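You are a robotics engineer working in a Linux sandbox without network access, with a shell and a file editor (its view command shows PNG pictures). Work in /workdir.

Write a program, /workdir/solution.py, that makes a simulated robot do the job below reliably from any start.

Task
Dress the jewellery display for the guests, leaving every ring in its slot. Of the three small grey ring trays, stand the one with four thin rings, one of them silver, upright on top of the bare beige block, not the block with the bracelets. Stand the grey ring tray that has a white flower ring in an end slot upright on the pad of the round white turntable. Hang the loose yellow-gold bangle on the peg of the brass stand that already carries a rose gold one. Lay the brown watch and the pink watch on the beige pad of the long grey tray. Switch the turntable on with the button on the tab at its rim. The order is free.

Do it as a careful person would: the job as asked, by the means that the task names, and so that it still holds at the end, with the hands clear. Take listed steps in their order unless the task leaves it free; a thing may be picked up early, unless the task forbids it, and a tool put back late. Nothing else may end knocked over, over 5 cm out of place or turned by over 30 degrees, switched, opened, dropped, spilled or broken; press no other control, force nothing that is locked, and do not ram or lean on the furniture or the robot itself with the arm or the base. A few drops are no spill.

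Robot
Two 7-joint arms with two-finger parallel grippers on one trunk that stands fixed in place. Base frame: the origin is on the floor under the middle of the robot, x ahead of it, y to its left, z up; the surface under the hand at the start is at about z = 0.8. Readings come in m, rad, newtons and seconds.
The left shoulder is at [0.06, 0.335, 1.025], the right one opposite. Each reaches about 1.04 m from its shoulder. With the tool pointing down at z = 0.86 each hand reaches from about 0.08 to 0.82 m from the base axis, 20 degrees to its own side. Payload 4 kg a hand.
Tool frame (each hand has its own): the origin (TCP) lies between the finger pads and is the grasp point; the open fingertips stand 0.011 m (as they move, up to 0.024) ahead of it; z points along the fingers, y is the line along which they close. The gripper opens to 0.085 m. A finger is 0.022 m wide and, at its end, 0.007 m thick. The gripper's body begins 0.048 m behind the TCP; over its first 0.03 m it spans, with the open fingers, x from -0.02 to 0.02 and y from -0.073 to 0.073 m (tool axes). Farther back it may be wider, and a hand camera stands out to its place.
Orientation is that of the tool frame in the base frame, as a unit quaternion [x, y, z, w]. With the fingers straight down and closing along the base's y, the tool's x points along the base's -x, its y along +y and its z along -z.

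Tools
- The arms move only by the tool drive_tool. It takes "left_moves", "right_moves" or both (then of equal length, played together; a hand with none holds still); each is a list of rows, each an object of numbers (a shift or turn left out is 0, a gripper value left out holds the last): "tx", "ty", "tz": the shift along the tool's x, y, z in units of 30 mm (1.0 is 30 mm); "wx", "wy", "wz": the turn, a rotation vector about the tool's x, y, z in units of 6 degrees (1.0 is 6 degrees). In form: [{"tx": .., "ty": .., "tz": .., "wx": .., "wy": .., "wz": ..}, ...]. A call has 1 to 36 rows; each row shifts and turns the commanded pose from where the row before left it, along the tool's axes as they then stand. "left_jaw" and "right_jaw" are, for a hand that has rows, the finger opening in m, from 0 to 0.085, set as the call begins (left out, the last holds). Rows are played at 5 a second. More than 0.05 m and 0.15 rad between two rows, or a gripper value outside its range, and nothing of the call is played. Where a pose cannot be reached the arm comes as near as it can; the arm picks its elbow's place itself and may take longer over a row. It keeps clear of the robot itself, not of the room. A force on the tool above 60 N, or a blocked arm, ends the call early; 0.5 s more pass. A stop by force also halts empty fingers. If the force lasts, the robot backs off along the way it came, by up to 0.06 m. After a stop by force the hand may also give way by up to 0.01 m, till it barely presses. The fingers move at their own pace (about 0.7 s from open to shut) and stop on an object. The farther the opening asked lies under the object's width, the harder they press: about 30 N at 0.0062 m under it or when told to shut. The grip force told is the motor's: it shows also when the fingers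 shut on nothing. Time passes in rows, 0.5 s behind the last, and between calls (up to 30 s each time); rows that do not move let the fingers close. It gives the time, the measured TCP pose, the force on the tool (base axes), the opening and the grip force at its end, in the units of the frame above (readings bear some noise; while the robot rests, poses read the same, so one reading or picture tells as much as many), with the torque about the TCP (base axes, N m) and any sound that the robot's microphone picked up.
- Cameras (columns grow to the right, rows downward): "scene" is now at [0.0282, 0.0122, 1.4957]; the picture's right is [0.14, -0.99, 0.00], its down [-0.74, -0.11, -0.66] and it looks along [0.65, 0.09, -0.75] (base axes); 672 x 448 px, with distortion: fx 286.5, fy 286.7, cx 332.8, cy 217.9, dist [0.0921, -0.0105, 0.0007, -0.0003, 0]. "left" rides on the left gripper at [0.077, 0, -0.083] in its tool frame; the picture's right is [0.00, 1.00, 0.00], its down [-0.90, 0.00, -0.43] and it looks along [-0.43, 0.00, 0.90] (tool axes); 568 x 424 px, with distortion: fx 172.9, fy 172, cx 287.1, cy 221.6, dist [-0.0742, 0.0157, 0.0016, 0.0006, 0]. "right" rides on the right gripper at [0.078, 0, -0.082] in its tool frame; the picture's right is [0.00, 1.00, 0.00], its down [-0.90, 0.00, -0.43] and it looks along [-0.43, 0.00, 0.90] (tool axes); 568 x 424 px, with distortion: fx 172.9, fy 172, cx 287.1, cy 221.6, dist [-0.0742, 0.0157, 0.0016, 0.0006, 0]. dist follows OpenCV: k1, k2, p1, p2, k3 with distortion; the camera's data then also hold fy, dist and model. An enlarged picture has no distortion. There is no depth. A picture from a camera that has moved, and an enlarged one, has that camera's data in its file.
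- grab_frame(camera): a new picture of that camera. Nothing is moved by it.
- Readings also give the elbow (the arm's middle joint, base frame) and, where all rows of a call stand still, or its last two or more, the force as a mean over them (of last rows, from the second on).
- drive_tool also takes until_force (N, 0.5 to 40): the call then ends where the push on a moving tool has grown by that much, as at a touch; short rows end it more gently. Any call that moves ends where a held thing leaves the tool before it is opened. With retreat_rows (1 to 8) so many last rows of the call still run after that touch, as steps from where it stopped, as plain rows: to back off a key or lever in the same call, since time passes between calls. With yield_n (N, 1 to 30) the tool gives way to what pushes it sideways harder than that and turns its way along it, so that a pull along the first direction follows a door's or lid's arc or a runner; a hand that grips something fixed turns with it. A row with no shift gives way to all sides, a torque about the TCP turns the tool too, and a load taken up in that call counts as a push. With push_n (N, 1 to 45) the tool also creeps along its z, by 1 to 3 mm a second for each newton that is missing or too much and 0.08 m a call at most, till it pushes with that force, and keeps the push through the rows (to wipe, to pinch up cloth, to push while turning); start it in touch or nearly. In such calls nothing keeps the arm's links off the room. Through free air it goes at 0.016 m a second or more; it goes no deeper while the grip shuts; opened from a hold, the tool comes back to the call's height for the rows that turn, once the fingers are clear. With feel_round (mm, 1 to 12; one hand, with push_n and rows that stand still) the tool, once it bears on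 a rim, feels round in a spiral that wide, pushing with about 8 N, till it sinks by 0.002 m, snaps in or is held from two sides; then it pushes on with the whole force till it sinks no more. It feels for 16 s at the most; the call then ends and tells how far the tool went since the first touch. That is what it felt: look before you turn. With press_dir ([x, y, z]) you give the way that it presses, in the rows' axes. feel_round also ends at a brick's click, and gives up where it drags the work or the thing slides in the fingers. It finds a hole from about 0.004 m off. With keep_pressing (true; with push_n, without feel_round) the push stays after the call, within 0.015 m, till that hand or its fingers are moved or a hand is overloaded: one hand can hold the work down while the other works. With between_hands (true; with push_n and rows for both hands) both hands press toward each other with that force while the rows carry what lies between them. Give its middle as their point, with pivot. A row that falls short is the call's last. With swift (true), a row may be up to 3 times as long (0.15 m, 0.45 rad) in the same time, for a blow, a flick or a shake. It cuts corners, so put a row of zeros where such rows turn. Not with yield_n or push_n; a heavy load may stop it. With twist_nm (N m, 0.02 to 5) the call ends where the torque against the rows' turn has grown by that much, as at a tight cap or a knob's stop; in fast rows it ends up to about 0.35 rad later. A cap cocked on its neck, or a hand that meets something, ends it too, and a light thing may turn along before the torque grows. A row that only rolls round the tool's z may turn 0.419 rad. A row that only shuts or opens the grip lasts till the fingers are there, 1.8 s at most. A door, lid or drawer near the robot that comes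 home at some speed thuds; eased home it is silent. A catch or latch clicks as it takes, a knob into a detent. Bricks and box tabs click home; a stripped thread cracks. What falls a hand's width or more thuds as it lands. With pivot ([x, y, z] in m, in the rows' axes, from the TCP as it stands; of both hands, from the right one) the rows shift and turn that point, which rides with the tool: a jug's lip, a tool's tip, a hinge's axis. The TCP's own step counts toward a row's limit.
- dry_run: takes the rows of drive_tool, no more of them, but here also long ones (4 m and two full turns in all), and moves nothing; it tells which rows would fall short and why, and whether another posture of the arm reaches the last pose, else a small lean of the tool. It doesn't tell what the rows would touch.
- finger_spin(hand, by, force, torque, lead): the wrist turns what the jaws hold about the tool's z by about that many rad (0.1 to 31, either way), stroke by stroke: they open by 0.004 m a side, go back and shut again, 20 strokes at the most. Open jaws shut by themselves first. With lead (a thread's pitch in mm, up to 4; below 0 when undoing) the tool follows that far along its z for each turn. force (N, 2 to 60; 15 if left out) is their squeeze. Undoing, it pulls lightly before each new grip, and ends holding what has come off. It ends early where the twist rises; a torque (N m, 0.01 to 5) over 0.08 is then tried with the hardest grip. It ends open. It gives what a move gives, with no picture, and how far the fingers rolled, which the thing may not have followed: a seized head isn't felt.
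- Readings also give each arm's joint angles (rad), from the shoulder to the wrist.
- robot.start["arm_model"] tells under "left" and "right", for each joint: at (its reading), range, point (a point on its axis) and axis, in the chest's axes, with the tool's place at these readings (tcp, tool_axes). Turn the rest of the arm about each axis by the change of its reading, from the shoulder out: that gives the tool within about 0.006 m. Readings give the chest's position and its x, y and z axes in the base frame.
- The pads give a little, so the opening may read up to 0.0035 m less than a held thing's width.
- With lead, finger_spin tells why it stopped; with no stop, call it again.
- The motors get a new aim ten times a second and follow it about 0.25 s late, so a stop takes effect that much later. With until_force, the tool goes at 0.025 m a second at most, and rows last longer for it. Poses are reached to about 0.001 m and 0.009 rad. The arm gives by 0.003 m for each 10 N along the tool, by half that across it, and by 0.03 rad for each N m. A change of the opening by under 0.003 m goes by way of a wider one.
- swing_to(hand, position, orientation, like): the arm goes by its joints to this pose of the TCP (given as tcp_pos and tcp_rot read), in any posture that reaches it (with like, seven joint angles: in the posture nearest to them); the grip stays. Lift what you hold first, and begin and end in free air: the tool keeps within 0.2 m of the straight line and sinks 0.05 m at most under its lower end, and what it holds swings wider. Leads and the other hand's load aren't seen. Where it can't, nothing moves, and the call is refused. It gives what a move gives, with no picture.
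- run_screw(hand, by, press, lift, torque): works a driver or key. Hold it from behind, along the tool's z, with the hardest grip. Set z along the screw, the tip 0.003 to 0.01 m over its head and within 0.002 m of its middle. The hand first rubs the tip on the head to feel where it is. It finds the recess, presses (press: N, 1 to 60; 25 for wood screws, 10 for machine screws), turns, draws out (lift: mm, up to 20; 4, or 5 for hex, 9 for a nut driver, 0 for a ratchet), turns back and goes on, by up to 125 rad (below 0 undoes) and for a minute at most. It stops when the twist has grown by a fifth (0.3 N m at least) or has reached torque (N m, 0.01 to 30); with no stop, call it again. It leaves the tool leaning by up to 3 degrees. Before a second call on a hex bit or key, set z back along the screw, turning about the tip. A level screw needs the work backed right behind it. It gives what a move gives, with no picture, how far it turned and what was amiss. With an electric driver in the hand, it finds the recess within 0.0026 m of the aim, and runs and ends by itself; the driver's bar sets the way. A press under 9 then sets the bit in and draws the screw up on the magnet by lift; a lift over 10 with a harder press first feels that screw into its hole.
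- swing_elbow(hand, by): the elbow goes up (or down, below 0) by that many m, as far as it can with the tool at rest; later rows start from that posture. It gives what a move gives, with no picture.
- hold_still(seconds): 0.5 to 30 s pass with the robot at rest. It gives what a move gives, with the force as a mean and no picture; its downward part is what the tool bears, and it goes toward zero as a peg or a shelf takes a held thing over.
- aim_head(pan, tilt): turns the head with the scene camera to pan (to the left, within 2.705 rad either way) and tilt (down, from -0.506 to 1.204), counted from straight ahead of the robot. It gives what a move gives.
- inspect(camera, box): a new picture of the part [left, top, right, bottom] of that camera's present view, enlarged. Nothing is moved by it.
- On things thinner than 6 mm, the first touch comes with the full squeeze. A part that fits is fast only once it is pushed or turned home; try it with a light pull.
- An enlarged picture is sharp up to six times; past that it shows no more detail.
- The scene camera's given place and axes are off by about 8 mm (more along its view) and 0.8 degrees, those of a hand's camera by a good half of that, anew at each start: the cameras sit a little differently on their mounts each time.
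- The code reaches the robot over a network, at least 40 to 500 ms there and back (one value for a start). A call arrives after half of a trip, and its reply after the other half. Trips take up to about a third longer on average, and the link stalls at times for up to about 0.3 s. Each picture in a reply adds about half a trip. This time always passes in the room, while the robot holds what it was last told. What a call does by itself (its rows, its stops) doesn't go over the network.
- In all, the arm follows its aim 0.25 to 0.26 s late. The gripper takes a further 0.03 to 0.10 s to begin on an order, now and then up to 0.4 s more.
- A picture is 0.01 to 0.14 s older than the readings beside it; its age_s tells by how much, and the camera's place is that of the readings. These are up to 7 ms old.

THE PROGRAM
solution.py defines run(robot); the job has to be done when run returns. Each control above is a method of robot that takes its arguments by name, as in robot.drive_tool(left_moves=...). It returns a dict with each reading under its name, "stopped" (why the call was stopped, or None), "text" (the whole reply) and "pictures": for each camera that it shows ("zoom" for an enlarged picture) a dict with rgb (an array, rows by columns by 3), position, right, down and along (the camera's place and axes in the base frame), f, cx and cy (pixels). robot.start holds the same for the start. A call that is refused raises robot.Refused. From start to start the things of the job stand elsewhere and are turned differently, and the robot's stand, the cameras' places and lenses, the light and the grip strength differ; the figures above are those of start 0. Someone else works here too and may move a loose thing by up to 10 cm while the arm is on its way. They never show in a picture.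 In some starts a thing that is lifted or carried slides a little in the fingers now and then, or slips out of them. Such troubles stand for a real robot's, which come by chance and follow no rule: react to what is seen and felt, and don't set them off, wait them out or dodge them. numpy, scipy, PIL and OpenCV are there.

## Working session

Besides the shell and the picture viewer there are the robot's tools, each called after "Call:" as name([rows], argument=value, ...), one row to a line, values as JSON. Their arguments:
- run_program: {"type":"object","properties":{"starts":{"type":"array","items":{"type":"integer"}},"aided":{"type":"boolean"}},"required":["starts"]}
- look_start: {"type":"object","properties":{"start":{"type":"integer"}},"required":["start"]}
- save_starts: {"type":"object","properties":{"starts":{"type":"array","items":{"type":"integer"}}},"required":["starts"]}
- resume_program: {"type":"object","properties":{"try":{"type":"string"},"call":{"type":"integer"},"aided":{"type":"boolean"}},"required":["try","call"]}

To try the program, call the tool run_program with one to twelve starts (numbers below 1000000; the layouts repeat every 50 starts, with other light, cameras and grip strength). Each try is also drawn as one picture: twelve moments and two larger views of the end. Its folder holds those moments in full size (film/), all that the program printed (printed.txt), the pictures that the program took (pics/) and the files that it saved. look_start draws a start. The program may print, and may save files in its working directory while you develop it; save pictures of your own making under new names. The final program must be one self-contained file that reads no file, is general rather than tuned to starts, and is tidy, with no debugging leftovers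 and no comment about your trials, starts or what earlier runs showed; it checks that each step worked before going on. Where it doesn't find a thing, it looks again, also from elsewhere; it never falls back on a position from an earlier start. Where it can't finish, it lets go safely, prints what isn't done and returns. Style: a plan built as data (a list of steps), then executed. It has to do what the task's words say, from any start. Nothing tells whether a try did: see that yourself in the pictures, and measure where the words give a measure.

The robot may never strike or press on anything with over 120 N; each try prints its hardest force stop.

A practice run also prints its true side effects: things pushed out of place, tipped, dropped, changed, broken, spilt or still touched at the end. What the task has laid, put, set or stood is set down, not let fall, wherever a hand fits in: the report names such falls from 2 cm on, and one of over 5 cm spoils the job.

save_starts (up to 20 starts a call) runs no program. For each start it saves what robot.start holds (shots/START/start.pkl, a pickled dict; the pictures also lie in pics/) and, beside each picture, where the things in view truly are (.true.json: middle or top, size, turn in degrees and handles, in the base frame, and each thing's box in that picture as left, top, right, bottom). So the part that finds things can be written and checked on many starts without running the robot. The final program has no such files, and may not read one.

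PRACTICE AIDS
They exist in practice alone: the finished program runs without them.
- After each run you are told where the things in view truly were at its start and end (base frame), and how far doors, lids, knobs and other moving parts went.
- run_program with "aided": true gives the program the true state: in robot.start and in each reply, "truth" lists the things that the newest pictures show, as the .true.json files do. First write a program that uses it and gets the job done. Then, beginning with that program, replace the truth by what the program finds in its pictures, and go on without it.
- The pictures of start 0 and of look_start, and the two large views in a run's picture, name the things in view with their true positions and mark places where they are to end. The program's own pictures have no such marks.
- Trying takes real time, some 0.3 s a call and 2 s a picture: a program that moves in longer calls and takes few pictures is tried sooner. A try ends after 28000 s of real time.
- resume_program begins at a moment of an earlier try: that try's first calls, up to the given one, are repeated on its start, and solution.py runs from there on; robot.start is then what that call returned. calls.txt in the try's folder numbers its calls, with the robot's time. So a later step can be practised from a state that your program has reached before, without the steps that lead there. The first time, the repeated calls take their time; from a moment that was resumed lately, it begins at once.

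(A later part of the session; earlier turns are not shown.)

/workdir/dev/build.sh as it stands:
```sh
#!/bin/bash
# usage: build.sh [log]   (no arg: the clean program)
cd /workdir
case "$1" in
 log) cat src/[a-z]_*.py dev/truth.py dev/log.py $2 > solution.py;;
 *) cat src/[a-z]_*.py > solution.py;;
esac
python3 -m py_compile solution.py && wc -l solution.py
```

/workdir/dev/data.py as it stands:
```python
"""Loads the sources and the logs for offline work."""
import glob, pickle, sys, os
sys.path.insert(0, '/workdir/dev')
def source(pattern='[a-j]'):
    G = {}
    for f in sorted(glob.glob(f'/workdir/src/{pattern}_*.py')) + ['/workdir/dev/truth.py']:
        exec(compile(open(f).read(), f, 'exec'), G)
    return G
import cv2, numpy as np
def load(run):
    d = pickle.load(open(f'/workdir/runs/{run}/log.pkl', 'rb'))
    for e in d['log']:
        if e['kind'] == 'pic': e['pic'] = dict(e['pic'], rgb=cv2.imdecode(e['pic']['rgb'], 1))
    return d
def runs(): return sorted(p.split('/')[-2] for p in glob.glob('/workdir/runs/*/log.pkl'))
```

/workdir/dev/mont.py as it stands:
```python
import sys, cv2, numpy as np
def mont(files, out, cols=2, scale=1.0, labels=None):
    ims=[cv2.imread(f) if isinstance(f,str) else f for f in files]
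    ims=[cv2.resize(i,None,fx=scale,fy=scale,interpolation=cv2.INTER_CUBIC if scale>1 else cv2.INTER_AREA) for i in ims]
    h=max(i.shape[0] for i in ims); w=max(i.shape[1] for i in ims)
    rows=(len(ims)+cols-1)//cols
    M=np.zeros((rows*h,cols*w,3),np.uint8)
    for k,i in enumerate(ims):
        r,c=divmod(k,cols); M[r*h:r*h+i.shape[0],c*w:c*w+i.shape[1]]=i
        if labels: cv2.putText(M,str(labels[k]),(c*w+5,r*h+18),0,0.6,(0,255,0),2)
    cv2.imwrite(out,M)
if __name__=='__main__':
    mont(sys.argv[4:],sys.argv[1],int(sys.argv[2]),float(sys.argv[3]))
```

```bash
cd /workdir; cat src/g_edges.py src/d_arm.py
```

```text
# ------------------------------------------------------------- edge models and their fitting

def edge(corners, facing=(0, 0, 0), radius=0.0, spacing=0.004):
    """Points along a line of corners. A row holds a point, the line's direction, the way that must face
    the camera (zero: any) and, for one outline of a rod, the rod's signed radii along the three axes."""
    corners = np.array(corners, float)
    rows = []
    for a, b in zip(corners, corners[1:]):
        count = max(1, round(np.linalg.norm(b - a) / spacing))
        rows += [[*(a + (b - a) * (i + 0.5) / count), *unit(b - a), *facing, *np.broadcast_to(radius, 3) * side]
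                 for i in range(count) for side in ((1, -1) if radius else (0,))]
    return np.array(rows)


def rectangle(length, width, z, x=0.0, spacing=0.004):
    signs = ((1, 1), (-1, 1), (-1, -1), (1, -1), (1, 1))
    return edge([(x + a * length / 2, b * width / 2, z) for a, b in signs], spacing=spacing)


def loop(radii, z, radius=0.0, side=False):
    """An oval; with side, it is the foot of a wall that hides its far half."""
    corners = oval(np.broadcast_to(radii, 2), z, round(np.mean(radii) * 1500))
    rows = edge([*corners, corners[0]], radius=radius, spacing=1)
    rows[:, 6:8] = side * unit(rows[:, :2])
    return rows


def walls(length, width, top, spacing=0.006):
    """The feet and the upright edges of a box's four walls."""
    corners = np.array([(1, 1), (-1, 1), (-1, -1), (1, -1), (1, 1)]) * (length / 2, width / 2)
    return np.concatenate([edge([(*a, top), (*a, 0), (*b, 0), (*b, top)], (*unit(a + b), 0), spacing=spacing)
                           for a, b in zip(corners, corners[1:])])


Model = namedtuple("Model", "outline edges period turns")


def model(outline, rest=(), period=180, turns=(0,)):
    """The level outline is searched for at every yaw up to its period; all edges are then fitted,
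    beginning from each of the further turns."""
    return Model(np.concatenate(outline), np.concatenate([*outline, *rest]), period, turns)


def box_model(length, width, top, period=180):
    return model([rectangle(length, width, top)], [walls(length, width, top)], period)


SLOTS = np.array([-1.5, -0.5, 0.5, 1.5]) * 0.0213
ALL_ROUND = range(0, 360, 15)
MODELS = {
    "ring tray": model([rectangle(0.098, 0.045, 0.021)] + [rectangle(0.0108, 0.025, 0.021, x) for x in SLOTS],
                       [walls(0.098, 0.045, 0.021)]),
    "watch": model([loop(0.0196, 0.008), loop(0.0168, 0.0104)]
                   + [edge([(end * 0.022, side * 0.0096, 0.006), (end * 0.1, side * 0.0083, 0.003)])
                      for end in (1, -1) for side in (1, -1)]),
    "gold bangle": model([loop((0.031, 0.026), 0.003, 0.00135)]),
    "bare block": box_model(0.075, 0.075, 0.052, 90),
    "bracelet block": model([rectangle(0.1, 0.097, 0.052)]
                            + [edge([(-0.048, y, 0.053), (0.048, y, 0.053)], radius=0.0016, spacing=0.008) for y in (0.019, -0.019)],
                            [walls(0.1, 0.097, 0.052)]),
    "plinth": box_model(0.13, 0.092, 0.015),
    "long tray": model([rectangle(0.246, 0.116, 0.031, spacing=0.008)]
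                       + [edge([(end * 0.122, 0.061, 0.033), (end * 0.14, 0.061, 0.033), (end * 0.14, -0.061, 0.033),
                                (end * 0.122, -0.061, 0.033)], spacing=0.008) for end in (1, -1)],
                       [walls(0.28, 0.122, 0.033, 0.012)]),
    "turntable": model([loop(0.0667, 0.033), loop(0.0622, 0.034)],
                       [loop(0.0665, 0.002, side=True),
                        edge(oval((0.0078, 0.0078), 0, 20) + BUTTON, (1, 0, 1)),
                        edge([(x, y, 0.015) for x, y in ((0.07, 0.015), (0.091, 0.015), (0.091, -0.015), (0.07, -0.015))],
                             (1, 0, 1), spacing=0.002)],
                       1, ALL_ROUND),
    "brass stand": model([loop(0.05, 0.008)],
                         [loop(0.05, 0.0, side=True), edge([(POST, 0, 0.012), (POST, 0, 0.15)], radius=0.005, spacing=0.006),
                          edge([(POST + 0.006, 0, PEG_HEIGHT), (PEG_TIP, 0, PEG_HEIGHT)], radius=PEG_RADIUS)],
                         1, ALL_ROUND),
}


def in_picture(view, pose, edges, screens):
    """The edge points that the view shows: in the thing's frame, as pixels, and their normals in the picture."""
    eye = carried(inverse(pose), view.pose[None, :3, 3])[0]
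    edges = edges[(edges[:, 6:9] * unit(eye - edges[:, :3])).sum(1) >= 0]
    aside = unit(np.cross(edges[:, 3:6], edges[:, :3] - eye))
    points = edges[:, :3] + edges[:, 9:] * unit(aside * np.abs(edges[:, 9:]))
    pixels = view.pixels(carried(pose, points))
    ahead = unit(view.pixels(carried(pose, points + 0.0005 * edges[:, 3:6])) - pixels)
    seen = view.covers(pixels, 3) & unhidden(view.pose[:3, 3], carried(pose, points), screens)
    return points[seen], pixels[seen], ahead[seen] @ [[0, 1], [-1, 0]]


def edginess(view, pixels, normals, reach):
    """Along each normal, in half pixels: from 0 to 1, how clearly an edge crosses it there."""
    grid = pixels[:, None] + normals[:, None] * np.arange(-2 * reach, 2 * reach + 1)[:, None] / 2
    right, down, grain = view.slopes
    right, down = picked(right, grid), picked(down, grid)
    x, y = normals.T.astype(np.float32)[..., None, None]
    across, along = np.linalg.norm(right * x + down * y, axis=-1), np.linalg.norm(right * y - down * x, axis=-1)
    peak = ndimage.maximum_filter1d(across, 7) + 1e-6
    return np.maximum(across - along, 0) / (peak + grain) * (across / peak) ** 2


def twisted(twist):
    return posed(twist[:3], Rotation.from_rotvec(twist[3:]))


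def sliding(shift, degrees):
    """The freedoms of a thing that stands on something level."""
    return np.diag([shift, shift, 0, 0, 0, math.radians(degrees)])[[0, 1, 5]]


Fit = namedtuple("Fit", "score count pose")


def fit(views, edges, pose, freedoms, rounds=3):
    """Moves the pose until the edges lie on those of the views, each given with its screens.

    The freedoms are the largest twists to try, in the thing's frame. The score tells by how much
    more the pictures show edges under the model's than beside them.
    """
    notches = np.linspace(-1, 1, round(2200 ** (1 / len(freedoms))) // 2 * 2 + 1, dtype=np.float32)
    trials = np.stack(np.meshgrid(*[notches] * len(freedoms)), -1).reshape(-1, len(freedoms))
    gains = []
    for _ in range(rounds):
        totals, gains = -0.02 * (trials ** 2).sum(1), []
        for view, screens in views:
            points, pixels, normals = in_picture(view, pose, edges, screens)
            if len(points) < 8:
                continue
            nudged = np.array([pose @ twisted(0.01 * twist) for twist in freedoms])
            rates = (100 * ((view.pixels(carried(nudged, points)) - pixels) * normals).sum(-1)).astype(np.float32)
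            reach = int(min(np.abs(rates).sum(0).max(), 90)) + 9
            slack = np.linalg.norm(rates, axis=0).mean() * (notches[1] - notches[0])
            profiles = edginess(view, pixels, normals, reach)
            profiles = ndimage.gaussian_filter1d(ndimage.maximum_filter1d(profiles, 1 + 2 * int(0.7 * slack)), 0.6 + 0.5 * slack)
            columns = np.clip(2 * (trials @ rates + reach) + 0.5, 0, 4 * reach).astype(np.int32)
            values = profiles.ravel()[columns + np.arange(len(points), dtype=np.int32) * profiles.shape[1]]
            totals = totals + values.sum(1)
            gains.append(values - profiles.mean(1))
        if not gains:
            return Fit(0.0, 0, pose)
        best = totals.argmax()
        pose = pose @ twisted(trials[best] @ freedoms)
        freedoms = freedoms * 1.7 * (notches[1] - notches[0])
    gains = np.concatenate([gain[best] for gain in gains])
    return Fit(float(gains.mean()), len(gains), pose)


def level_grid(low, high, z, step):
    x, y = np.meshgrid(*(np.arange(a, b + step, step) for a, b in zip(low, high)))
    return np.stack([x, y, np.full_like(x, z)], -1)


def search(view, screens, shape, low, high, floor, count=10):
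    """The likeliest poses of a thing that stands at this height with its middle between two corners.

    The view is laid flat, and its edges' directions (as doubled angles) are matched with the outline's.
    """
    radius = np.linalg.norm(shape.outline[:, :2], axis=1).max()
    step = max(0.002, radius / 36)
    size = math.ceil(radius / step) + 3
    grid = level_grid(np.subtract(low, size * step), np.add(high, size * step), floor + np.median(shape.outline[:, 2]), step)
    pixels = view.pixels(grid.reshape(-1, 3)).reshape(*grid.shape[:2], 2)
    coarse = grid[::3, ::3]
    free = unhidden(view.pose[:3, 3], coarse.reshape(-1, 3), screens, 0.003).reshape(coarse.shape[:2])
    seen = ndimage.binary_erosion(view.covers(pixels) & free.repeat(3, 0).repeat(3, 1)[:len(grid), :grid.shape[1]])
    if seen.sum() < 100:
        return []
    footprint = np.median(np.linalg.norm(np.diff(pixels, axis=1, append=0), axis=-1)[seen])
    right, down, grain = slopes_of(picked(cv2.GaussianBlur(view.tones, (0, 0), 0.3 * footprint), pixels), seen)
    field = (((right + 1j * down) ** 2).sum(-1) * seen / ((right ** 2 + down ** 2).sum(-1) + (1.5 * grain) ** 2))
    spectrum = fft.fft2(field.astype(np.complex64), [fft.next_fast_len(length) for length in field.shape])
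    best = np.full(np.subtract(seen.shape, 2 * size), -1, np.float32)
    yaws = np.zeros_like(best)
    for yaw in np.linspace(0, shape.period, math.ceil(math.radians(shape.period) * size / 2.5), endpoint=False):
        turn = turned("z", yaw)[:2, :2]
        ways = shape.outline[:, 3:5] @ turn.T
        cells = np.rint((shape.outline[:, :2] @ turn.T + ways @ [[0, 1], [-1, 0]] * shape.outline[:, 9:10]) / step).astype(int) + size
        stencil = np.zeros((2 * size + 1, 2 * size + 1), np.complex64)
        np.add.at(stencil, (cells[:, 1], cells[:, 0]), -(ways @ [1, 1j]) ** 2 / len(cells))
        match = fft.ifft2(spectrum * fft.fft2(ndimage.gaussian_filter(stencil, 0.6), spectrum.shape).conj()).real
        match = match[:len(best), :best.shape[1]]
        yaws[match > best] = yaw
        best = np.maximum(best, match)
    rows, columns = np.nonzero((best == ndimage.maximum_filter(best, 9)) & (best > 0.1))
    matches, extent = [], np.abs(shape.outline[:, :2]).max(0)
    for r, c in sorted(zip(rows, columns), key=lambda cell: -best[cell])[:4 * count]:
        pose = shifted(*grid[r + size, c + size, :2], floor) @ turned("z", yaws[r, c])
        if all((np.abs((inverse(other) @ pose)[:2, 3]) > extent).any() for _, other in matches):
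            matches.append((best[r, c], pose))
    return matches[:count]


# ---------------------------------------------------------------------------------- the arms

class Arm:
    """One arm with its gripper: what it reads and holds, what it can reach, and its moves."""

    ELBOW_OUT = math.radians(35)
    REST_JOINTS = [-1.1, 0.2, -0.5, 1.4, 0.1, 1.6, 0.6]

    def __init__(self, robot, readings, hand):
        self.robot, self.readings, self.hand, self.side = robot, readings, hand, SIDE[hand]
        self.load = None
        self.rest = shifted(0.33, 0.58 * self.side, 1.13) @ turned("z", 180) @ DOWN
        model = robot.start["arm_model"][hand]
        joints = np.array(model["point"])
        self.shoulder = robot.start["chest position"] + joints[1] @ np.array(robot.start["chest axes"])
        self.upper_arm, self.forearm, self.wrist = np.linalg.norm(
            [joints[3] - joints[1], joints[5] - joints[3], model["tcp"] - joints[5]], axis=1)

    @property
    def tool(self):
        return posed(self.read("tcp_pos"), Rotation.from_quat(self.read("tcp_rot")))

    @property
    def gap(self):
        return self.read("finger_gap")

    def read(self, name):
        return self.readings[f"{self.hand}_{name}"]

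    def posture(self, tools):
        """With the elbow up and a little out: the stretch, the wrist's bend and the wrist's roll."""
        fingers = tools[..., :3, 2]
        reach = tools[..., :3, 3] - self.wrist * fingers - self.shoulder
        stretch = np.linalg.norm(reach, axis=-1, keepdims=True)
        ahead = reach / stretch
        left = unit(np.cross([0, 0, 1], ahead))
        bulge = math.cos(self.ELBOW_OUT) * np.cross(ahead, left) + self.side * math.sin(self.ELBOW_OUT) * left
        along = (stretch ** 2 + self.upper_arm ** 2 - self.forearm ** 2) / (2 * stretch)
        elbow = along * ahead + np.sqrt(np.maximum(self.upper_arm ** 2 - along ** 2, 0)) * bulge
        forearm = unit(reach - elbow)
        hinge = np.cross(forearm, fingers)
        roll = np.arctan2((hinge * tools[..., :3, 0]).sum(-1), -(hinge * tools[..., :3, 1]).sum(-1))
        return stretch[..., 0], np.arccos(np.clip((forearm * fingers).sum(-1), -1, 1)), -self.side * roll

    def reaches(self, tools, reserve=1.0):
        stretch, bend, roll = self.posture(tools)
        return ((0.26 + 0.01 * reserve < stretch) & (stretch < self.upper_arm + self.forearm - 0.004 - 0.005 * reserve)
                & (0.3 + 0.05 * reserve < bend) & (bend < 2.02 - 0.04 * reserve) & (np.abs(roll) < 3.0 - 0.05 * reserve))

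    def can_follow(self, path):
        """Whether every pose is in reach and the wrist's roll stays off its stop between them."""
        return bool(self.reaches(path, 0).all() and (np.abs(np.diff(self.posture(path)[2])) < 1).all())

    def awkwardness(self, tools):
        """A cost for tool poses that lean, tilt their closing line or strain the arm."""
        stretch, bend, roll = self.posture(tools)
        lean = np.degrees(np.arccos(np.clip(-tools[..., 2, 2], -1, 1)))
        return (0.5 * lean + 2 * np.maximum(lean - 45, 0) + 40 * np.abs(tools[..., 2, 1])
                + 600 * np.maximum(stretch - 0.68, 0) + 40 * np.maximum(np.abs(roll) - 2.2, 0)
                + 80 * np.maximum(0.7 - bend, 0) + 40 * stretch + 300 * np.maximum(-self.side * tools[..., 1, 3] - 0.1, 0))

    def rows(self, path):
        steps = inverse(np.concatenate([[self.tool], path[:-1]])) @ path
        numbers = np.hstack([steps[:, :3, 3] / 0.03, Rotation.from_matrix(steps[:, :3, :3]).as_rotvec(degrees=True) / 6])
        return [dict(zip(("tx", "ty", "tz", "wx", "wy", "wz"), row)) for row in numbers.tolist()]

    def rehearse(self, path):
        """Whether the robot itself finds the path in reach from where the tool is."""
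        few = path[np.unique(np.linspace(0, len(path) - 1, 36).round().astype(int))]
        try:
            return "fall short" not in self.robot.dry_run(**{f"{self.hand}_moves": self.rows(few)})["text"]
        except self.robot.Refused:
            return False

    def drive(self, rows, gap=None, **options):
        if gap is not None:
            options[f"{self.hand}_jaw"] = float(np.clip(gap, 0, OPEN))
        reply = self.robot.drive_tool(**{f"{self.hand}_moves": rows}, **options)
        self.readings.update(reply)
        return not reply["stopped"]

    def follow(self, path, **options):
        """Moves along the path; False if something stopped the arm."""
        rows = self.rows(np.asarray(path))
        size = math.ceil(len(rows) / math.ceil(len(rows) / 36))
        return all(self.drive(rows[i:i + size], **options) for i in range(0, len(rows), size))

    def move(self, goal, step=0.02, **options):
        return self.follow(line(self.tool, goal, step, 0.1), **options)

    def feel_to(self, goal, step=0.004, force=3.0):
        """Moves slowly; False if it touched something on the way."""
        return self.move(goal, step, until_force=force)

    def settle(self, goal):
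        """Creeps to a pose close by and takes out what error is left; False if it touched something."""
        free = self.feel_to(goal, 0.0012, 2.0)
        if free and apart(self.tool, goal) > 0.0009:
            free = self.feel_to(goal, 0.0007, 2.0)
        return free

    def swing(self, goal, joints):
        """Rises into free air and swings to a high pose, in the posture nearest to these joint angles."""
        for height in (1.03, 1.1, 1.16, 1.2):
            self.move(shifted(z=max(0.0, height - self.tool[2, 3])) @ self.tool)
            with contextlib.suppress(self.robot.Refused):
                self.readings.update(self.robot.swing_to(
                    hand=self.hand, position=goal[:3, 3].tolist(), like=joints,
                    orientation=Rotation.from_matrix(goal[:3, :3]).as_quat().tolist()))
                return

    def unwind(self):
        """Swings to the pose of rest, unless the arm is already there in the posture that all planning counts on."""
        if apart(self.tool, self.rest) > 0.02 or np.abs(np.subtract(self.read("joint angles"), self.REST_JOINTS)).max() > 1.5:
            self.swing(self.rest, self.REST_JOINTS)

    def unfold(self):
        """Swings the shoulder forward if it has tipped over backward, where its first joint soon comes to its end."""
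        turn, tip, roll, *others = self.read("joint angles")
        if tip < -0.3:
            mirrored = [turn - math.copysign(math.pi, turn), -tip, roll - math.copysign(math.pi, roll), *others]
            self.swing(shifted(z=1.03 - self.tool[2, 3]) @ self.tool, mirrored)

    def set_gap(self, gap):
        if abs(gap - self.gap) > 0.002:
            self.drive([{"tx": 0.0}] * 4, gap)

    def squeeze(self, width, grounded):
        """Closes the fingers in small steps, since a snap would jolt the rings in a tray.

        If grounded, their tips first feel down to the table, to get all there is of a flat thing.
        """
        first, *gaps = width + 0.004 - 0.0032 * np.arange(5)
        self.drive([{"tx": 0.0}] * 2, first)
        if grounded:
            self.feel_to(shifted(z=-0.004) @ self.tool, 0.0006, 1.5)
        for gap in gaps:
            self.drive([{"tx": 0.0}] * 2, gap)
```

```bash
cd /workdir; cat src/e_plan.py
```

```text
# ---------------------------------------------------------------- grips and ways to put down

Grip = namedtuple("Grip", "cost tool width opening")
Way = namedtuple("Way", "cost poses")
Load = namedtuple("Load", "thing grip origin")


def pinch(width, height, bite, yaw, lean, tilt=0.0, along=0.0):
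    """The tool's pose in a thing's frame for a grip across it, with the lowest fingertip corner at this height.

    The tool leans about its closing line (camera up if positive) and tilts that line. The grip
    point is where the fingertips' edge has risen by the bite, or else the middle of that edge.
    """
    tool = turned("z", yaw) @ turned("x", tilt) @ DOWN @ turned("y", lean)
    tip = fingertip(width)
    offset = max(0.0, 0.011 - bite / (abs(math.sin(math.radians(lean))) + 1e-9))
    point = carried(tool, np.array([[-math.copysign(offset, lean), 0, tip]]))[0]
    corners = np.array([[x, y, tip] for x in (-0.011, 0.011) for y in (-width / 2 - 0.012, width / 2 + 0.012)])
    return shifted(along - point[0], -point[1], height - carried(tool, corners)[:, 2].min()) @ tool


def tray_grips():
    for flip, lean, tilt, along, room in itertools.product(
            (0, 180), range(-30, 41, 10), (0, 5, -5, 10, -10), (0, 0.013, -0.013, 0.026, -0.026), (0.016, 0.008)):
        cost = abs(lean - 2) + 15 * abs(tilt) + 1200 * abs(along) + 2500 * (0.016 - room)
        yield Grip(cost, pinch(0.045, 0.004, 0.008, flip, lean, tilt, along), 0.045, 0.045 + room)


def watch_grips():
    for flip, skew, lean, room in itertools.product((0, 180), range(-24, 25, 12), range(-30, 41, 10), (0.016, 0.008)):
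        cost = abs(lean - 2) + abs(skew) + 2500 * (0.016 - room)
        yield Grip(cost, pinch(0.04, 0.001, 0.0005, flip + skew, lean), 0.04, 0.04 + room)


def bangle_grips():
    for quarter, skew, lean in itertools.product(range(4), (0, 12, -12), (50, 40, 30, 20, 0)):
        width, cost = 2 * BANGLE_RADII[1 - quarter % 2], abs(lean - 42) + 2 * abs(skew) + 15 * (quarter % 2)
        yield Grip(cost, pinch(width, 0.001, 0.0003, 90 * quarter + skew, lean), width, width + 0.012)


def touches(height, spots):
    """The shut fingers just over these spots of a thing's x axis, best with their thin side along it."""
    return [Grip(abs(lean) + 20 * abs(math.cos(math.radians(yaw))), pinch(0.0, height + 0.001, 0.0004, yaw, lean, along=along), 0, 0)
            for along, yaw, lean in itertools.product(spots, range(0, 360, 30), range(-30, 41, 10))]


GRIPS = {"ring tray": list(tray_grips()), "watch": list(watch_grips()), "gold bangle": list(bangle_grips())}
TOUCHES = {"ring tray": touches(0.021, (0.052, -0.052)), "watch": touches(0.0105, [0]), "gold bangle": touches(0.001, [0]),
           "turntable": touches(BUTTON[2], [BUTTON[0] + 0.003])}


def from_above(cost, pose, sag):
    """Straight down; the last stretch is as long as the thing can have sagged in the fingers."""
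    return Way(cost, np.array([shifted(z=sag + 0.009) @ pose, shifted(z=sag) @ pose, pose]))


def ways_to_stand(target, place):
    """Upright in the middle of the target's top."""
    return [from_above(0, place @ shifted(z=TOP[target] + 0.0005) @ turned("z", yaw), 0.016) for yaw in range(0, 360, 45)]


def ways_to_lay(target, place):
    """Lengthwise in one of two lanes of the pad, the far one first; rolled a little if the reach needs it."""
    far = math.copysign(1, place[0, 1])
    lanes = ((0.029, 0), (0.022, 20), (-0.031, 400), (-0.036, 420))
    return [from_above(cost + 7 * abs(roll),
                       place @ shifted(0, far * lane, TOP[target] + 0.001 + 0.031 * math.sin(math.radians(abs(roll))))
                       @ turned("x", roll) @ turned("z", flip), 0.009)
            for (lane, cost), roll, flip in itertools.product(lanes, range(-24, 25, 4), (0, 180))]


@functools.lru_cache(None)
def ways_onto_peg():
    """In the stand's frame: before the peg's tip, along the peg, upright, and down until the bangle nearly hangs.

    It is best threaded while it still slants, since a bangle that falls on its edge rolls away.
    """
    ways = []
    slants = [(-42, last) for last in range(-40, 31, 10)] + [(both, both) for both in range(-30, 41, 10)]
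    for side, swing, slant, roll in itertools.product((0, 180), (0, 15, -15), slants, np.arange(0, 360, 22.5)):
        first, last = (turned("z", side + swing) @ turned("y", 90 + angle) @ turned("z", roll) @ shifted(z=-BANGLE_HEIGHT / 2)
                       for angle in slant)
        threaded, hung = carried(np.array([first, last]), skin_of("gold bangle"))
        crest = hung[(np.abs(hung[:, 1]) < PEG_RADIUS + 0.001) & (hung[:, 2] > 0)]
        x = max(0.025 - crest[:, 0].mean() / 2, ROSE_BANGLE + 0.011 - threaded[:, 0].min())
        sag = crest[:, 2].min() - PEG_RADIUS - 0.002
        for short in (0, 0.005, 0.01) if x + crest[:, 0].mean() < PEG_TIP - 0.024 else ():
            stops = ((PEG_TIP + 0.02 - threaded[:, 0].min(), 0, first), (x, 0, first), (x, 0, last), (x, sag - short, last))
            ways.append(Way(1.5 * abs(slant[1]) + 4 * min(slant[0] + 42, 40) + 1.5 * abs(swing) + 6000 * short,
                            np.array([shifted(along, 0, PEG_HEIGHT - down) @ ring for along, down, ring in stops])))
    return ways


def ways_to_hang(target, place):
    return [Way(way.cost, place @ way.poses) for way in ways_onto_peg()]


WAYS = {"stand": ways_to_stand, "lay": ways_to_lay, "hang": ways_to_hang}


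def backed_off(tools):
    """Where the tool waits before a grip and goes after letting go."""
    return shifted(z=0.015) @ tools @ shifted(z=-0.035)


def skin_with(gap, load, thinning=1):
    """Points on the hand and its load, in the tool frame."""
    skin = hand_skin(round(gap, 3))[::thinning]
    return np.concatenate([carried(inverse(load.grip.tool), skin_of(load.thing)), skin]) if load else skin


# ------------------------------------------------------------------------ routes and choices

# For each kind of load: heights over the table and lengths for levelling it, to try in turn, and its pace per row.
Gait = namedtuple("Gait", "floors blends step turn")
GAITS = {
    None: Gait((0.175, 0.1, 0.05), (1.0, 0.15), 0.04, 0.12),
    "watch": Gait([0.016], (0.08, 0.2, 1.0), 0.025, 0.12),
    "gold bangle": Gait([0.016], (0.08, 0.2, 1.0), 0.025, 0.12),
    "ring tray": Gait([0.028], (0.08, 0.2, 1.0), 0.012, 0.07),
}


class Relief:
    """How high the things stand over each spot of the table, with a margin round them, for a skin that passes."""

    CELL, CORNER, SHAPE = 0.005, (-0.1, -1.0), (280, 400)

    def __init__(self, points, margin, skin):
        heights = np.zeros(self.SHAPE, np.float32)
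        np.maximum.at(heights, self.cells(points), points[:, 2] + 0.017)
        self.heights = cv2.dilate(heights, disc(round(margin / self.CELL)).astype(np.uint8))
        self.skin = skin.astype(np.float32)

    def cells(self, points):
        return tuple(((points[..., axis] - self.CORNER[axis]) / self.CELL).astype(np.int32).clip(0, self.SHAPE[axis] - 1)
                     for axis in (0, 1))

    def rise(self, tools):
        """How far each pose has to rise for the skin to clear the things, and how high the skin's lowest point is."""
        points = carried(tools.astype(np.float32), self.skin)
        return (self.heights[self.cells(points)] - points[..., 2]).max(-1), points[..., 2].min(-1)


class Lattice:
    """Poses between two ends, by x, y and yaw of the load (or the hand), which is level but near the ends."""

    SPACING, SLOPE = np.array([0.02, 0.02, math.pi / 12]), 2.0

    def __init__(self, arm, ends, gap, load, points):
        self.arm, self.ends, self.frame = arm, ends, load.grip.tool if load else DOWN
        self.wide, self.close = Relief(points, 0.025, skin_with(gap, load, 7)), Relief(points, 0.015, skin_with(gap, load))
        poses = ends @ inverse(self.frame)
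        rotations = Rotation.from_matrix(poses[:, :3, :3])
        yaws = 2 * np.arctan2(*rotations.as_quat()[:, 2:].T)
        self.tilts = (Rotation.from_rotvec(np.outer(-yaws, [0, 0, 1])) * rotations).as_rotvec()
        self.end_states = np.column_stack([poses[:, :2, 3], yaws])
        self.end_lows = self.close.rise(ends)[1]
        low, high = poses[:, :2, 3].min(0) - 0.2, poses[:, :2, 3].max(0) + 0.2
        low[0] = np.clip(0.3, low[0], low[0] + 0.2)
        spans = [np.arange(math.floor((a - goal) / 0.02), math.ceil((b - goal) / 0.02) + 1)
                 for a, b, goal in zip(low, high, self.end_states[1])]
        grid = np.stack(np.meshgrid(*spans, np.arange(24), indexing="ij"), -1)
        self.states = self.end_states[1] + grid.reshape(-1, 3) * self.SPACING
        self.numbers = np.arange(len(self.states)).reshape(grid.shape[:3])

    def from_ends(self, states):
        offsets = states[:, None] - self.end_states
        offsets[..., 2] = wrapped(offsets[..., 2], 2 * math.pi)
        return 0.02 * np.linalg.norm(offsets / self.SPACING, axis=-1)

    def tools(self, states, relief, floor, blend):
        """The lowest clear tool poses for these states, and how far things lift them above the floor."""
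        far = self.from_ends(states)
        tilts = (1 - far / np.clip(self.from_ends(self.end_states).max(), 1e-6, blend)).clip(0) @ self.tilts
        tools = posed(states * (1, 1, 0), Rotation.from_rotvec(states * (0, 0, 1)) * Rotation.from_rotvec(tilts)) @ self.frame
        rise, lowest = relief.rise(tools)
        least = np.minimum(TABLE + floor, (self.end_lows + self.SLOPE * far).min(1)).clip(self.end_lows.min()) - lowest
        tools[:, 2, 3] += np.maximum(rise, least)
        return tools, (rise - least).clip(0)

    def cheapest(self, floor, blend):
        """The states of the shortest chain between the ends that is in reach and seldom has to rise, or None."""
        tools, lifts = self.tools(self.states, self.wide, floor, blend)
        first, last = self.from_ends(self.states).argmin(0)
        roll, usable = self.arm.posture(tools)[2], self.arm.reaches(tools)
        usable[[first, last]] = True
        costs = 1 + lifts / 0.012 + self.arm.awkwardness(tools) / 100 + 20 * (0.33 - self.states[:, 0]).clip(0)
        padded = np.pad(np.pad(self.numbers, ((1, 1), (1, 1), (0, 0)), "edge"), ((0, 0), (0, 0), (1, 1)), "wrap")
        links = []
        for move in list(itertools.product((-1, 0, 1), repeat=3))[:13]:
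            a, b = self.numbers.ravel(), np.roll(padded, move, (0, 1, 2))[1:-1, 1:-1, 1:-1].ravel()
            good = usable[a] & usable[b] & (np.abs(roll[a] - roll[b]) < 1)
            links.append((np.linalg.norm(move) * (costs[a] + costs[b])[good], a[good], b[good]))
        weights, a, b = map(np.concatenate, zip(*links))
        totals, onward = dijkstra(sparse.csr_matrix((weights, (a, b)), (len(costs),) * 2), False, last, True)
        if np.isinf(totals[first]):
            return None
        chain = [first]
        while chain[-1] != last:
            chain.append(onward[chain[-1]])
        return np.array([self.end_states[0], *self.states[chain[1:-1]], self.end_states[1]])

    def path(self, floor, blend):
        """Fine tool poses from end to end: straight up, over the things by ramps, and straight down. Or None."""
        states = self.cheapest(floor, blend)
        if states is None:
            return None
        tools = self.tools(states, self.close, floor, blend)[0]
        tools[[0, -1], :3, :3], tools[[0, -1], :2, 3] = self.ends[:, :3, :3], self.ends[:, :2, 3]
        tools = through(tools, 0.005, 0.03)
        heights = tools[:, 2, 3] + self.close.rise(tools)[0].clip(0)
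        heights[[0, -1]] = np.maximum(heights[[0, -1]], self.ends[:, 2, 3])
        run = np.cumsum([0, *np.linalg.norm(np.diff(tools[:, :2, 3], axis=0), axis=1) + 0.0005])
        tools[:, 2, 3] = (heights - self.SLOPE * np.abs(run[:, None] - run)).max(1)
        return through(np.array([self.ends[0], *tools, self.ends[1]]), 0.006)


class Planner:
    """Finds grips, ways and routes that are in reach and clear of the things where they were last seen."""

    def __init__(self, places):
        self.places = places
        self.clutter = np.empty((0, 3))
        self.attempt = 0

    def hand_fits(self, tools, gap, without=(), slack=0.0, room=0.004):
        """Whether the hand has room in these poses; by the slack it may be nearer to what lies under it."""
        skin = hand_skin(round(gap, 3))
        points = carried(tools, skin)
        return (points[..., 2].min() > TABLE - 0.0005 and points[..., skin[:, 2] < -0.045, 2].min() > TABLE + 0.03
                and clearance(points + (0, 0, slack), self.places, without) > room)

    def grip_fits(self, thing, grip, room=0.004):
        tool = self.places[thing] @ grip.tool
        without = [thing] if grip.width or thing == "gold bangle" else []
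        return self.hand_fits(through([backed_off(tool), tool]), grip.opening, without, 0.004, room)

    def way_fits(self, step, arm, grip, way):
        tools, slack = way.poses @ grip.tool, 0.0 if step.action == "hang" else 0.004
        if not self.hand_fits(tools[-1], grip.width + 0.007, [step.thing], slack):
            return False
        coming, leaving = through(tools), through([tools[-1], backed_off(tools[-1])])
        return (arm.can_follow(coming) and self.hand_fits(coming, grip.width, [step.thing], slack)
                and arm.can_follow(leaving) and self.hand_fits(leaving, grip.width + 0.007, [step.thing], slack))

    def route(self, arm, start, goal, gap, load=None):
        """Tool poses from start to goal, or None. A load stays low and goes round things; an empty hand goes over them."""
        skin, without, ends = skin_with(gap, load), [load.thing] if load else [], np.array([start, goal])

        def room(tools):
            return clearance(carried(tools, skin), self.places, without)

        if room(goal) < 0.003:
            return None
        direct = line(start, goal, 0.015, 0.1)
        if len(direct) < 8 and arm.can_follow(direct) and room(direct) > min(0.008, room(ends) - 0.001):
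            return direct
        points = [carried(place, skin_of(name)) for name, place in self.places.items() if name not in without]
        lattice = Lattice(arm, ends, gap, load, np.concatenate([self.clutter, *points]))
        gait = GAITS[load and kind_of(load.thing)]
        for floor, blend in itertools.product(gait.floors, gait.blends):
            path = lattice.path(floor, blend)
            if path is not None and arm.can_follow(path) and room(path) > min(0.002, room(start) - 0.001):
                return paced(path, gait.step, gait.turn)
        return None

    def whims(self, count):
        """Costs that grow with each attempt at a step, so that what failed is not chosen again and again."""
        return np.random.default_rng(self.attempt).uniform(0, 12 * self.attempt, count)

    def grip_costs(self, arm, thing, grips):
        tools = self.places[thing] @ np.array([grip.tool for grip in grips])
        usable = arm.reaches(tools) & arm.reaches(backed_off(tools))
        return np.where(usable, arm.awkwardness(tools) + [grip.cost for grip in grips] + self.whims(len(grips)), np.inf)

    def choose_touch(self, thing, arms):
        """The easiest arm and touch, for pressing the thing's button or for dragging it."""
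        options = TOUCHES[kind_of(thing)]
        for a, t in cheapest_first(np.array([self.grip_costs(arm, thing, options) for arm in arms])):
            if self.grip_fits(thing, options[t]):
                return arms[a], options[t]
        raise Trouble(f"the fingers cannot get at the {thing}")

    def choose_drag(self, thing, arm, tool):
        """A clear shift over the table to where the thing has more room and lies nearer before the arm."""
        place, skin = self.places[thing], skin_of(thing)
        shifts = [turned("z", way) @ shifted(far) @ turned("z", -way) for way in range(0, 360, 20) for far in (0.03, 0.06, 0.1)]

        def room(poses):
            points = carried(poses, skin).reshape(-1, 3)
            return min(clearance(points, self.places, [thing]), spatial.KDTree(self.clutter[:, :2]).query(points[:, :2])[0].min())

        def ease(shift):
            return room(shift @ place) - 0.15 * apart(shift @ place, shifted(0.45, 0.3 * arm.side, TABLE))

        for shift in sorted(shifts, key=ease, reverse=True) if place[2, 3] < TABLE + 0.01 else ():
            tools = through([tool, shift @ tool, backed_off(shift @ tool)])
            if (arm.can_follow(tools) and self.hand_fits(tools, 0.0, [thing], 0.004)
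                    and room(line(tool, shift @ tool, 0.01) @ inverse(tool) @ place) > min(0.005, room(place) - 0.001)):
                return shift
        raise Trouble(f"the {thing} can be neither gripped nor dragged")

    def choose(self, step, arms):
        """The easiest arm, grip and way for the step; an arm with a load keeps its grip."""
        load = arms[0].load
        grips = [load.grip] if load else GRIPS[kind_of(step.thing)]
        ways = WAYS[step.action](step.target, self.places[step.target])
        held = np.array([grip.tool for grip in grips])
        picks = arms[0].tool[None] if load else self.places[step.thing] @ held
        puts = np.array([way.poses[[0, -1]] for way in ways]) @ held[:, None, None]
        costs = np.array([np.where(arm.reaches(puts).all(-1), arm.awkwardness(puts).mean(-1), np.inf)
                          + 8 * np.abs(arm.posture(picks)[2][:, None] - arm.posture(puts[:, :, 0])[2])
                          + (0 if load else self.grip_costs(arm, step.thing, grips)[:, None]) for arm in arms])
        costs += self.whims(len(ways)) + [way.cost for way in ways]

        @functools.lru_cache(None)
        def grip_fits(g):
            return bool(load) or self.grip_fits(step.thing, grips[g], max(0.004, grips[g].opening - grips[g].width - 0.009))

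        @functools.lru_cache(None)
        def has_room(w):
            return clearance(carried(ways[w].poses, skin_of(step.thing)), self.places, [step.thing, step.target]) > 0.005

        roomy = ((a, g, w) for a, g, w in cheapest_first(costs) if grip_fits(g) and has_room(w))
        fitting = ((a, g, w) for a, g, w in itertools.islice(roomy, 15000) if self.way_fits(step, arms[a], grips[g], ways[w]))
        for a, g, w in itertools.islice(fitting, 20):
            start = picks[g] if load else shifted(z=0.012) @ picks[g]
            if self.route(arms[a], start, puts[g, w, 0], grips[g].width, Load(step.thing, grips[g], None)) is not None:
                return arms[a], grips[g], ways[w]
        raise Trouble(f"there is no way in reach to {step.action} the {step.thing}")


def cheapest_first(costs):
    """The indices of an array's finite costs, in rising order."""
    return zip(*np.unravel_index(np.argsort(costs, axis=None)[:np.isfinite(costs).sum()], costs.shape))
```

```bash
cd /workdir/dev; cat n0.py n18.py n13.py n29.py log.py truth.py; cat tr.sh; ls ../runs | tail -50
```

```text
"""Offline helpers for logs of the full program."""
from vt import *
class Cam: pass
def restore(run):
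    d = load(run); e = next(x for x in d['log'] if x['kind'] == 'seek'); c = Cam(); c.mounts = e['mounts']
    E = Eyes(c, dict(e['before'])); E.white = e['white']; d['pics'] = [x for x in d['log'] if x['kind'] == 'pic']
    return d, c, E
def pano(d, c): return View(stitched([e['pic'] for e in d['pics'][9:15]]), c.mounts['scene'])
def seeks(d):
    last = None
    for e in d['log']:
        if e['kind'] == 'pic': last = e
        elif e['kind'] == 'seek': yield e, last, View(last['pic'], e['mounts'][last['camera']]), [(a, [Solid(*x) for x in b]) for a, b in e['screens']]
"""n18.py runs: take_stock again with the present code."""
from n0 import *
for r in sys.argv[1:]:
    d,c,E=restore(r); v=pano(d,c); views=[(View(e['pic'],c.mounts[e['camera']]),screens_of(e)) for e in d['pics'][:8]]
    E.take_stock([(v,[]),*views]); P=truth_of(d['pics'][14]); P={**truth_of(d['pics'][-1]),**P}
    grey=[P[k] for k in GREY_TRAYS if k in P]
    err={n:round(1000*(min(apart(p,g) for g in grey) if n in GREY_TRAYS else apart(p,P[n]))) for n,p in E.places.items() if n in P}
    print(r,'missing',[k for k in COLOURS if k not in E.places],{n:e for n,e in err.items() if e>3},flush=True)
"""n13.py part name [runs glob]: replays the logged seeks of a thing with the present code."""
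from n0 import *
import glob
runs=sorted(sum((glob.glob('/workdir/runs/'+g) for g in (sys.argv[3:] or ['00[89]_*','017_*'])),[]))[int(sys.argv[1])::2]; n=0; errs=[]
for r in runs:
    d,c,E=restore(r.split('/')[-1]); k=0
    for e,p,v,sc in seeks(d):
        name=e['name']
        if sys.argv[2] not in name or k>13: continue
        k+=1; E.places=dict(e['before']); ok=E.seek(name,v,sc,e['reach']); T=truth_of(p).get(name); n+=1
        if T is None: continue
        mid=np.array([[0,0,0.003]]); err=1000*np.linalg.norm(carried(E.places[name],mid)-carried(T,mid)) if ok else -1
        if ok: errs.append(err)
        if not ok or err>6: print(r[-11:],round(p['state']['time']),p['camera'],name,'MISS' if not ok else round(err),'was',e['result'],'z',T[2,3].round(3))
print(n,np.percentile(errs,[50,90]).round(1))
from n0 import *
d,c,E=restore(sys.argv[1]); v=pano(d,c)
im = v.rgb[..., ::-1].copy(); print(im.shape)
for n, p in E.places.items():
    for q in v.pixels(carried(p, MODELS[kind_of(n)].outline[:, :3])): cv2.circle(im, tuple(int(x) for x in q), 1, (255, 0, 0), -1)
    q = v.pixels(p[None, :3, 3])[0]; cv2.putText(im, n[:8], (int(q[0]), int(q[1]) - 20), 0, 0.5, (0, 0, 255), 1)
    print(n, np.round(p[:3, 3], 3), round(heading(p)))
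cv2.imwrite('/workdir/view/a.png', cv2.resize(im, None, fx=1900 / im.shape[1], fy=1900 / im.shape[1], interpolation=cv2.INTER_AREA))


# ===== dev logging =====
import pickle, time as _time, traceback
LOG = []; TRUTH = {}; _T0 = _time.time(); _TR = open('trace.txt', 'w'); _NOW = [0.0]
def say(*a): print('%6.1f' % _NOW[0], *a, file=_TR, flush=True)
_print = print
def print(*a, **k):
    if 'file' not in k: say('>>>', *a)
    _print(*a, **k)
class Spy:
    def __init__(s, r):
        s._r = r; s.start = r.start; s.Refused = r.Refused; s.last = dict(r.start); s.see(r.start); s.n = 0
    def see(s, rep):
        for t in rep.get('truth') or []:
            o = TRUTH.get(t['name'])
            if o and rep.get('pictures') and s.last.get('time') is not None:
                a, b = (np.array(x.get('centre') or x.get('top')) for x in (o, t))
                if np.linalg.norm(a - b) > 0.004 and abs(a[2] - b[2]) < 0.003 and a[2] < 0.86 and 'ring' != t['name'][-4:] and 'chain' not in t['name']: say('TRUTH moved', t['name'], a, b)
            TRUTH[t['name']] = t
    def __getattr__(s, name):
        def call(**k):
            s.n += 1
            try: rep = getattr(s._r, name)(**k)
            except s.Refused as e: say('REFUSED', name, e); raise
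            if 'time' in rep: s.last.update({a: b for a, b in rep.items() if a not in ('pictures', 'truth')}); _NOW[0] = rep['time']
            if rep.get('pictures'):
                s.see(rep); p = dict(next(iter(rep['pictures'].values())))
                p['rgb'] = cv2.imencode('.png', p['rgb'])[1]
                LOG.append(dict(kind='pic', camera=k.get('camera'), pic=p, truth=rep.get('truth'), all=dict(TRUTH), state={a: b for a, b in s.last.items() if 'tcp' in a or 'gap' in a or a == "time" or "joint a" in a}))
            if name == 'drive_tool' and rep['stopped']:
                h = 'left' if 'left_moves' in k else 'right'
                say('stop call', s.n, h, k.get('until_force'), rep[h + '_tcp_pos'], rep[h + '_force'], rep[h + '_finger_gap'], rep['stopped'][:80])
            if name == 'dry_run' and 'fall short' in rep['text']: say('dry', rep['text'][:300])
            if name == 'swing_to': say('swing', rep['stopped'], rep[k['hand'] + '_joint angles'], rep[k['hand'] + '_tcp_pos'], rep[k['hand'] + '_force'])
            return rep
        return call
def _wrap(cls, name, tell):
    f = getattr(cls, name)
    def g(self, *a, **k):
        n = len(LOG); r = f(self, *a, **k); tell(self, r, n, *a, **k); return r
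    setattr(cls, name, g)
def _inc(t): return round(math.degrees(math.acos(min(1, -t[2, 2]))))
_wrap(Planner, 'choose', lambda self, r, n, step, arms: say(f"choose {step.thing} {r[0].hand} g{r[1].cost:.0f} w{r[2].cost:.0f} lean {_inc(r[1].tool)}/{_inc(r[2].poses[-1] @ r[1].tool)}"))
_wrap(Planner, 'route', lambda self, r, n, arm, start, goal, *a: r is None and say('no route', arm.hand, np.round(start[:3, 3], 3), np.round(goal[:3, 3], 3)))
def _seek(self, r, n, name, view, screens, reach=0.13):
    pics = [e for e in LOG if e['kind'] == 'pic']; t = truth_places(list(TRUTH.values())).get(name); p = self.places.get(name); err = ''
    if t is not None and p is not None:
        if name == 'gold bangle': p = p @ shifted(z=0.003); t = t @ shifted(z=0.003)
        e = (p - t)[:3, 3] * 1000; per = {'bare block': 90, 'turntable': 360, 'brass stand': 360}.get(name, 180)
        err = f"{np.round(e, 1)} {wrapped(heading(p) - heading(t), per):.0f}" + (' BIG' if np.linalg.norm(e) > 6 else '')
    say('seek', name, pics[-1]['camera'], 'pic', len(pics) - 1, 'ok' if r else 'MISS', err)
    LOG.append(dict(kind='seek', name=name, screens=[(a, [tuple(x) for x in b]) for a, b in screens], reach=reach, result=r, before=_BEFORE[0], places=dict(self.places), mounts={k: v.copy() for k, v in self.cameras.mounts.items()}, white=self.white))
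_BEFORE = [None]; _s = Eyes.seek
def _seek0(self, *a, **k): _BEFORE[0] = dict(self.places); return _s(self, *a, **k)
Eyes.seek = _seek0
_wrap(Eyes, 'seek', _seek)
_wrap(Eyes, 'spin', lambda self, r, n, *a: say('spin %.2f' % r))
_wrap(Eyes, 'rings', lambda self, r, n, name, *a: say('rings', name, np.round(r, 2)))
def _named(self, r, n, rings):
    P = truth_places(list(TRUTH.values())); say('named', [round(1000 * apart(P[k], self.places[k])) for k in GREY_TRAYS if k in P])
_wrap(Eyes, 'name_trays', _named)
_wrap(Eyes, 'take_stock', lambda self, r, n, *a: say('stock missing', [k for k in COLOURS if k not in self.places]))
_wrap(Job, 'complete', lambda self, r, n, step: say('== step', step.action, step.thing, r, 'call', self.robot.n, 'real', round(_time.time() - _T0)))
_wrap(Job, 'pick_up', lambda self, arm, n, step: say('picked', arm.gap, 'call', self.robot.n))
_wrap(Arm, 'squeeze', lambda self, r, n, w, grounded: say('squeezed %.1f/%.0f f%.0f fz%.1f low %.1f' % (1000 * self.gap, 1000 * w, self.read('grasp_force'), self.read('force')[2], 1000 * (carried(self.tool, np.array([[x, 0, fingertip(self.gap)] for x in (-0.011, 0.011)]))[:, 2].min() - 0.8))))
_wrap(Job, 'let_go', lambda self, r, n, arm: say('let go', 'call', self.robot.n))
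_run = run
def run(robot):
    try: _run(Spy(robot))
    except Exception: say(traceback.format_exc()); raise
    finally:
        pickle.dump(dict(log=LOG, start={k: v for k, v in robot.start.items()}), open('log.pkl', 'wb'))
_wrap(Planner, 'choose_drag', lambda self, r, n, thing, arm, tool: say('DRAG', thing, arm.hand, np.round(tool[:3, 3], 3), _inc(tool), np.round(r[:2, 3], 3)))


def truth_places(things):
    P = {}
    names = {'knot ring tray': 'thin ring tray', 'shell ring tray': 'flower ring tray', 'wreath ring tray': 'third ring tray',
             'green ring tray': 'green ring tray', 'pink ring tray': 'pink ring tray', 'brown watch': 'brown watch', 'pink watch': 'pink watch',
             'gold bangle': 'gold bangle', 'small block top': 'bare block', 'turntable pad': 'turntable', 'bangle stand peg': 'brass stand',
             'watch tray pad': 'long tray', 'bracelet display block': 'bracelet block', 'grey bangle plinth': 'plinth'}
    T = {t['name']: t for t in things}
    for n, t in T.items():
        if n not in names: continue
        c = t.get('centre') or t['top']; yaw = t['yaw']; m = names[n]
        if 'ring tray' in m: P[m] = shifted(c[0], c[1], c[2] - 0.0105) @ turned('z', yaw + 90)
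        elif 'watch' in m: P[m] = shifted(c[0], c[1], c[2] - 0.005) @ turned('z', yaw)
        elif m == 'gold bangle': P[m] = shifted(c[0], c[1], c[2] - 0.003) @ turned('z', yaw)
        elif m == 'turntable':
            if 'turntable switch' in T:
                s = T['turntable switch']['centre']; yaw = math.degrees(math.atan2(s[1] - c[1], s[0] - c[0])) + 90
            P[m] = shifted(c[0], c[1], c[2] - 0.034) @ turned('z', yaw - 90)
        elif m == 'brass stand': P[m] = shifted(c[0], c[1], c[2] - 0.152) @ turned('z', yaw - 90) @ shifted(-0.018)
        elif m == 'long tray': P[m] = shifted(c[0], c[1], c[2] - 0.031) @ turned('z', yaw)
        elif m == 'bare block': P[m] = shifted(c[0], c[1], c[2] - 0.052) @ turned('z', yaw - 2.5)
        else: P[m] = shifted(c[0], c[1], 0.801) @ turned('z', yaw)
    return P
#!/bin/bash
# brief traces of a run: tr.sh 009
for d in /workdir/runs/$1_start*; do echo "#### $(basename $d)"; awk '/== step tell apart/{t=1} (t || !/seek .* ok /)' $d/trace.txt | grep -vE "seek .* ok( \[[^B]*| )$|stock missing \[\]|rings |choose|picked|let go|== step .* True|^.{7}stop call .* (2\.0|5\.0) " | cut -c1-170; grep -E "rings " $d/trace.txt | sed -E 's/.*rings (.).* tray /\1/' | tr -d '\n'; echo; tail -1 $d/trace.txt; done
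017_start19
017_start54
017_start55
018_start11
018_start13
018_start16
018_start18
018_start51
018_start52
018_start57
018_start60
019_start20
019_start21
019_start22
019_start23
019_start24
019_start25
019_start26
019_start27
019_start28
019_start29
020_start29
021_start27
022_start20
023_start4
024_start4
025_start20
025_start21
025_start22
025_start23
025_start24
025_start25
025_start27
025_start29
026_start20
026_start25
026_start51
026_start56
026_start57
026_start59
026_start60
026_start61
027_start20
027_start70
028_start20
028_start63
028_start64
028_start70
028_start76
028_start78
```

```bash
cd /workdir; cp -r src old/src_v5; dev/build.sh; export OMP_NUM_THREADS=1 OPENBLAS_NUM_THREADS=1; cd dev; cat vt.py; python3 n29.py 028_start64; ls ../runs | tr '\n' ' '
```

```text
1676 solution.py
"""Helpers for offline vision tests."""
from data import *
from mont import mont
G = source(); globals().update({k: v for k, v in G.items() if not k.startswith('__')})
def tool_of(e, hand): return posed(e['state'][hand + '_tcp_pos'], Rotation.from_quat(e['state'][hand + '_tcp_rot']))
def screens_of(e):
    h = e['camera']
    return [] if h == 'scene' else [(tool_of(e, h), gripper_solids(e['state'][h + '_finger_gap']))]
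def truth_of(e, fresh=False): return truth_places(list(e['truth']) if fresh else list(e['all'].values()))
def draw(view, items, scale=1, crop=None):
    im = cv2.resize(view.rgb[..., ::-1].copy(), None, fx=scale, fy=scale, interpolation=cv2.INTER_CUBIC)
    allp = []
    for pose, edges, screens, col in items:
        _, px, n = in_picture(view, pose, edges, screens)
        for p in (px + 0.5) * scale - 0.5:
            cv2.circle(im, tuple(int(round(16 * v)) for v in p), 10, col, -1, cv2.LINE_AA, 4); allp.append(p)
    if crop and allp:
        a = np.maximum(np.min(allp, 0) - crop, 0).astype(int); b = (np.max(allp, 0) + crop).astype(int)
        im = im[a[1]:b[1], a[0]:b[0]]
    return im
def fitbox(im, w, h):
    s = min(w / im.shape[1], h / im.shape[0]); return cv2.resize(im, None, fx=s, fy=s, interpolation=cv2.INTER_AREA if s < 1 else cv2.INTER_CUBIC)
def hanging(stand, along): return stand @ shifted(along, 0, PEG_HEIGHT - 0.024) @ turned("y", 90) @ shifted(z=-BANGLE_HEIGHT / 2)
(925, 2061, 3)
turntable [ 0.359 -0.18   0.8  ] 180
pink watch [0.285 0.312 0.8  ] 92
brown watch [0.423 0.336 0.8  ] 120
bare block [ 0.263 -0.016  0.8  ] 39
brass stand [ 0.509 -0.243  0.8  ] -57
long tray [0.811 0.223 0.8  ] 90
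gold bangle [ 0.32  -0.487  0.8  ] 63
green ring tray [ 0.545 -0.075  0.8  ] 0
thin ring tray [0.882 0.023 0.8  ] 91
flower ring tray [0.479 0.123 0.8  ] 70
third ring tray [ 0.881 -0.085  0.8  ] 91
plinth [ 0.649 -0.204  0.8  ] 91
002_start4 003_start4 004_start4 005_start0 005_start4 006_start1 006_start2 006_start63 006_start7 007_start1 007_start10 007_start11 007_start12 007_start14 007_start15 007_start16 007_start3 007_start5 007_start6 007_start8 007_start9 008_start0 008_start1 008_start6 008_start8 009_start2 009_start3 009_start4 009_start5 009_start56 009_start58 009_start7 009_start9 010_start4 011_start4 012_start4 013_start4 014_start7 015_start2 016_start2 017_start10 017_start11 017_start12 017_start13 017_start14 017_start15 017_start17 017_start19 017_start54 017_start55 018_start11 018_start13 018_start16 018_start18 018_start51 018_start52 018_start57 018_start60 019_start20 019_start21 019_start22 019_start23 019_start24 019_start25 019_start26 019_start27 019_start28 019_start29 020_start29 021_start27 022_start20 023_start4 024_start4 025_start20 025_start21 025_start22 025_start23 025_start24 025_start25 025_start27 025_start29 026_start20 026_start25 026_start51 026_start56 026_start57 026_start59 026_start60 026_start61 027_start20 027_start70 028_start20 028_start63 028_start64 028_start70 028_start76 028_start78 
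```

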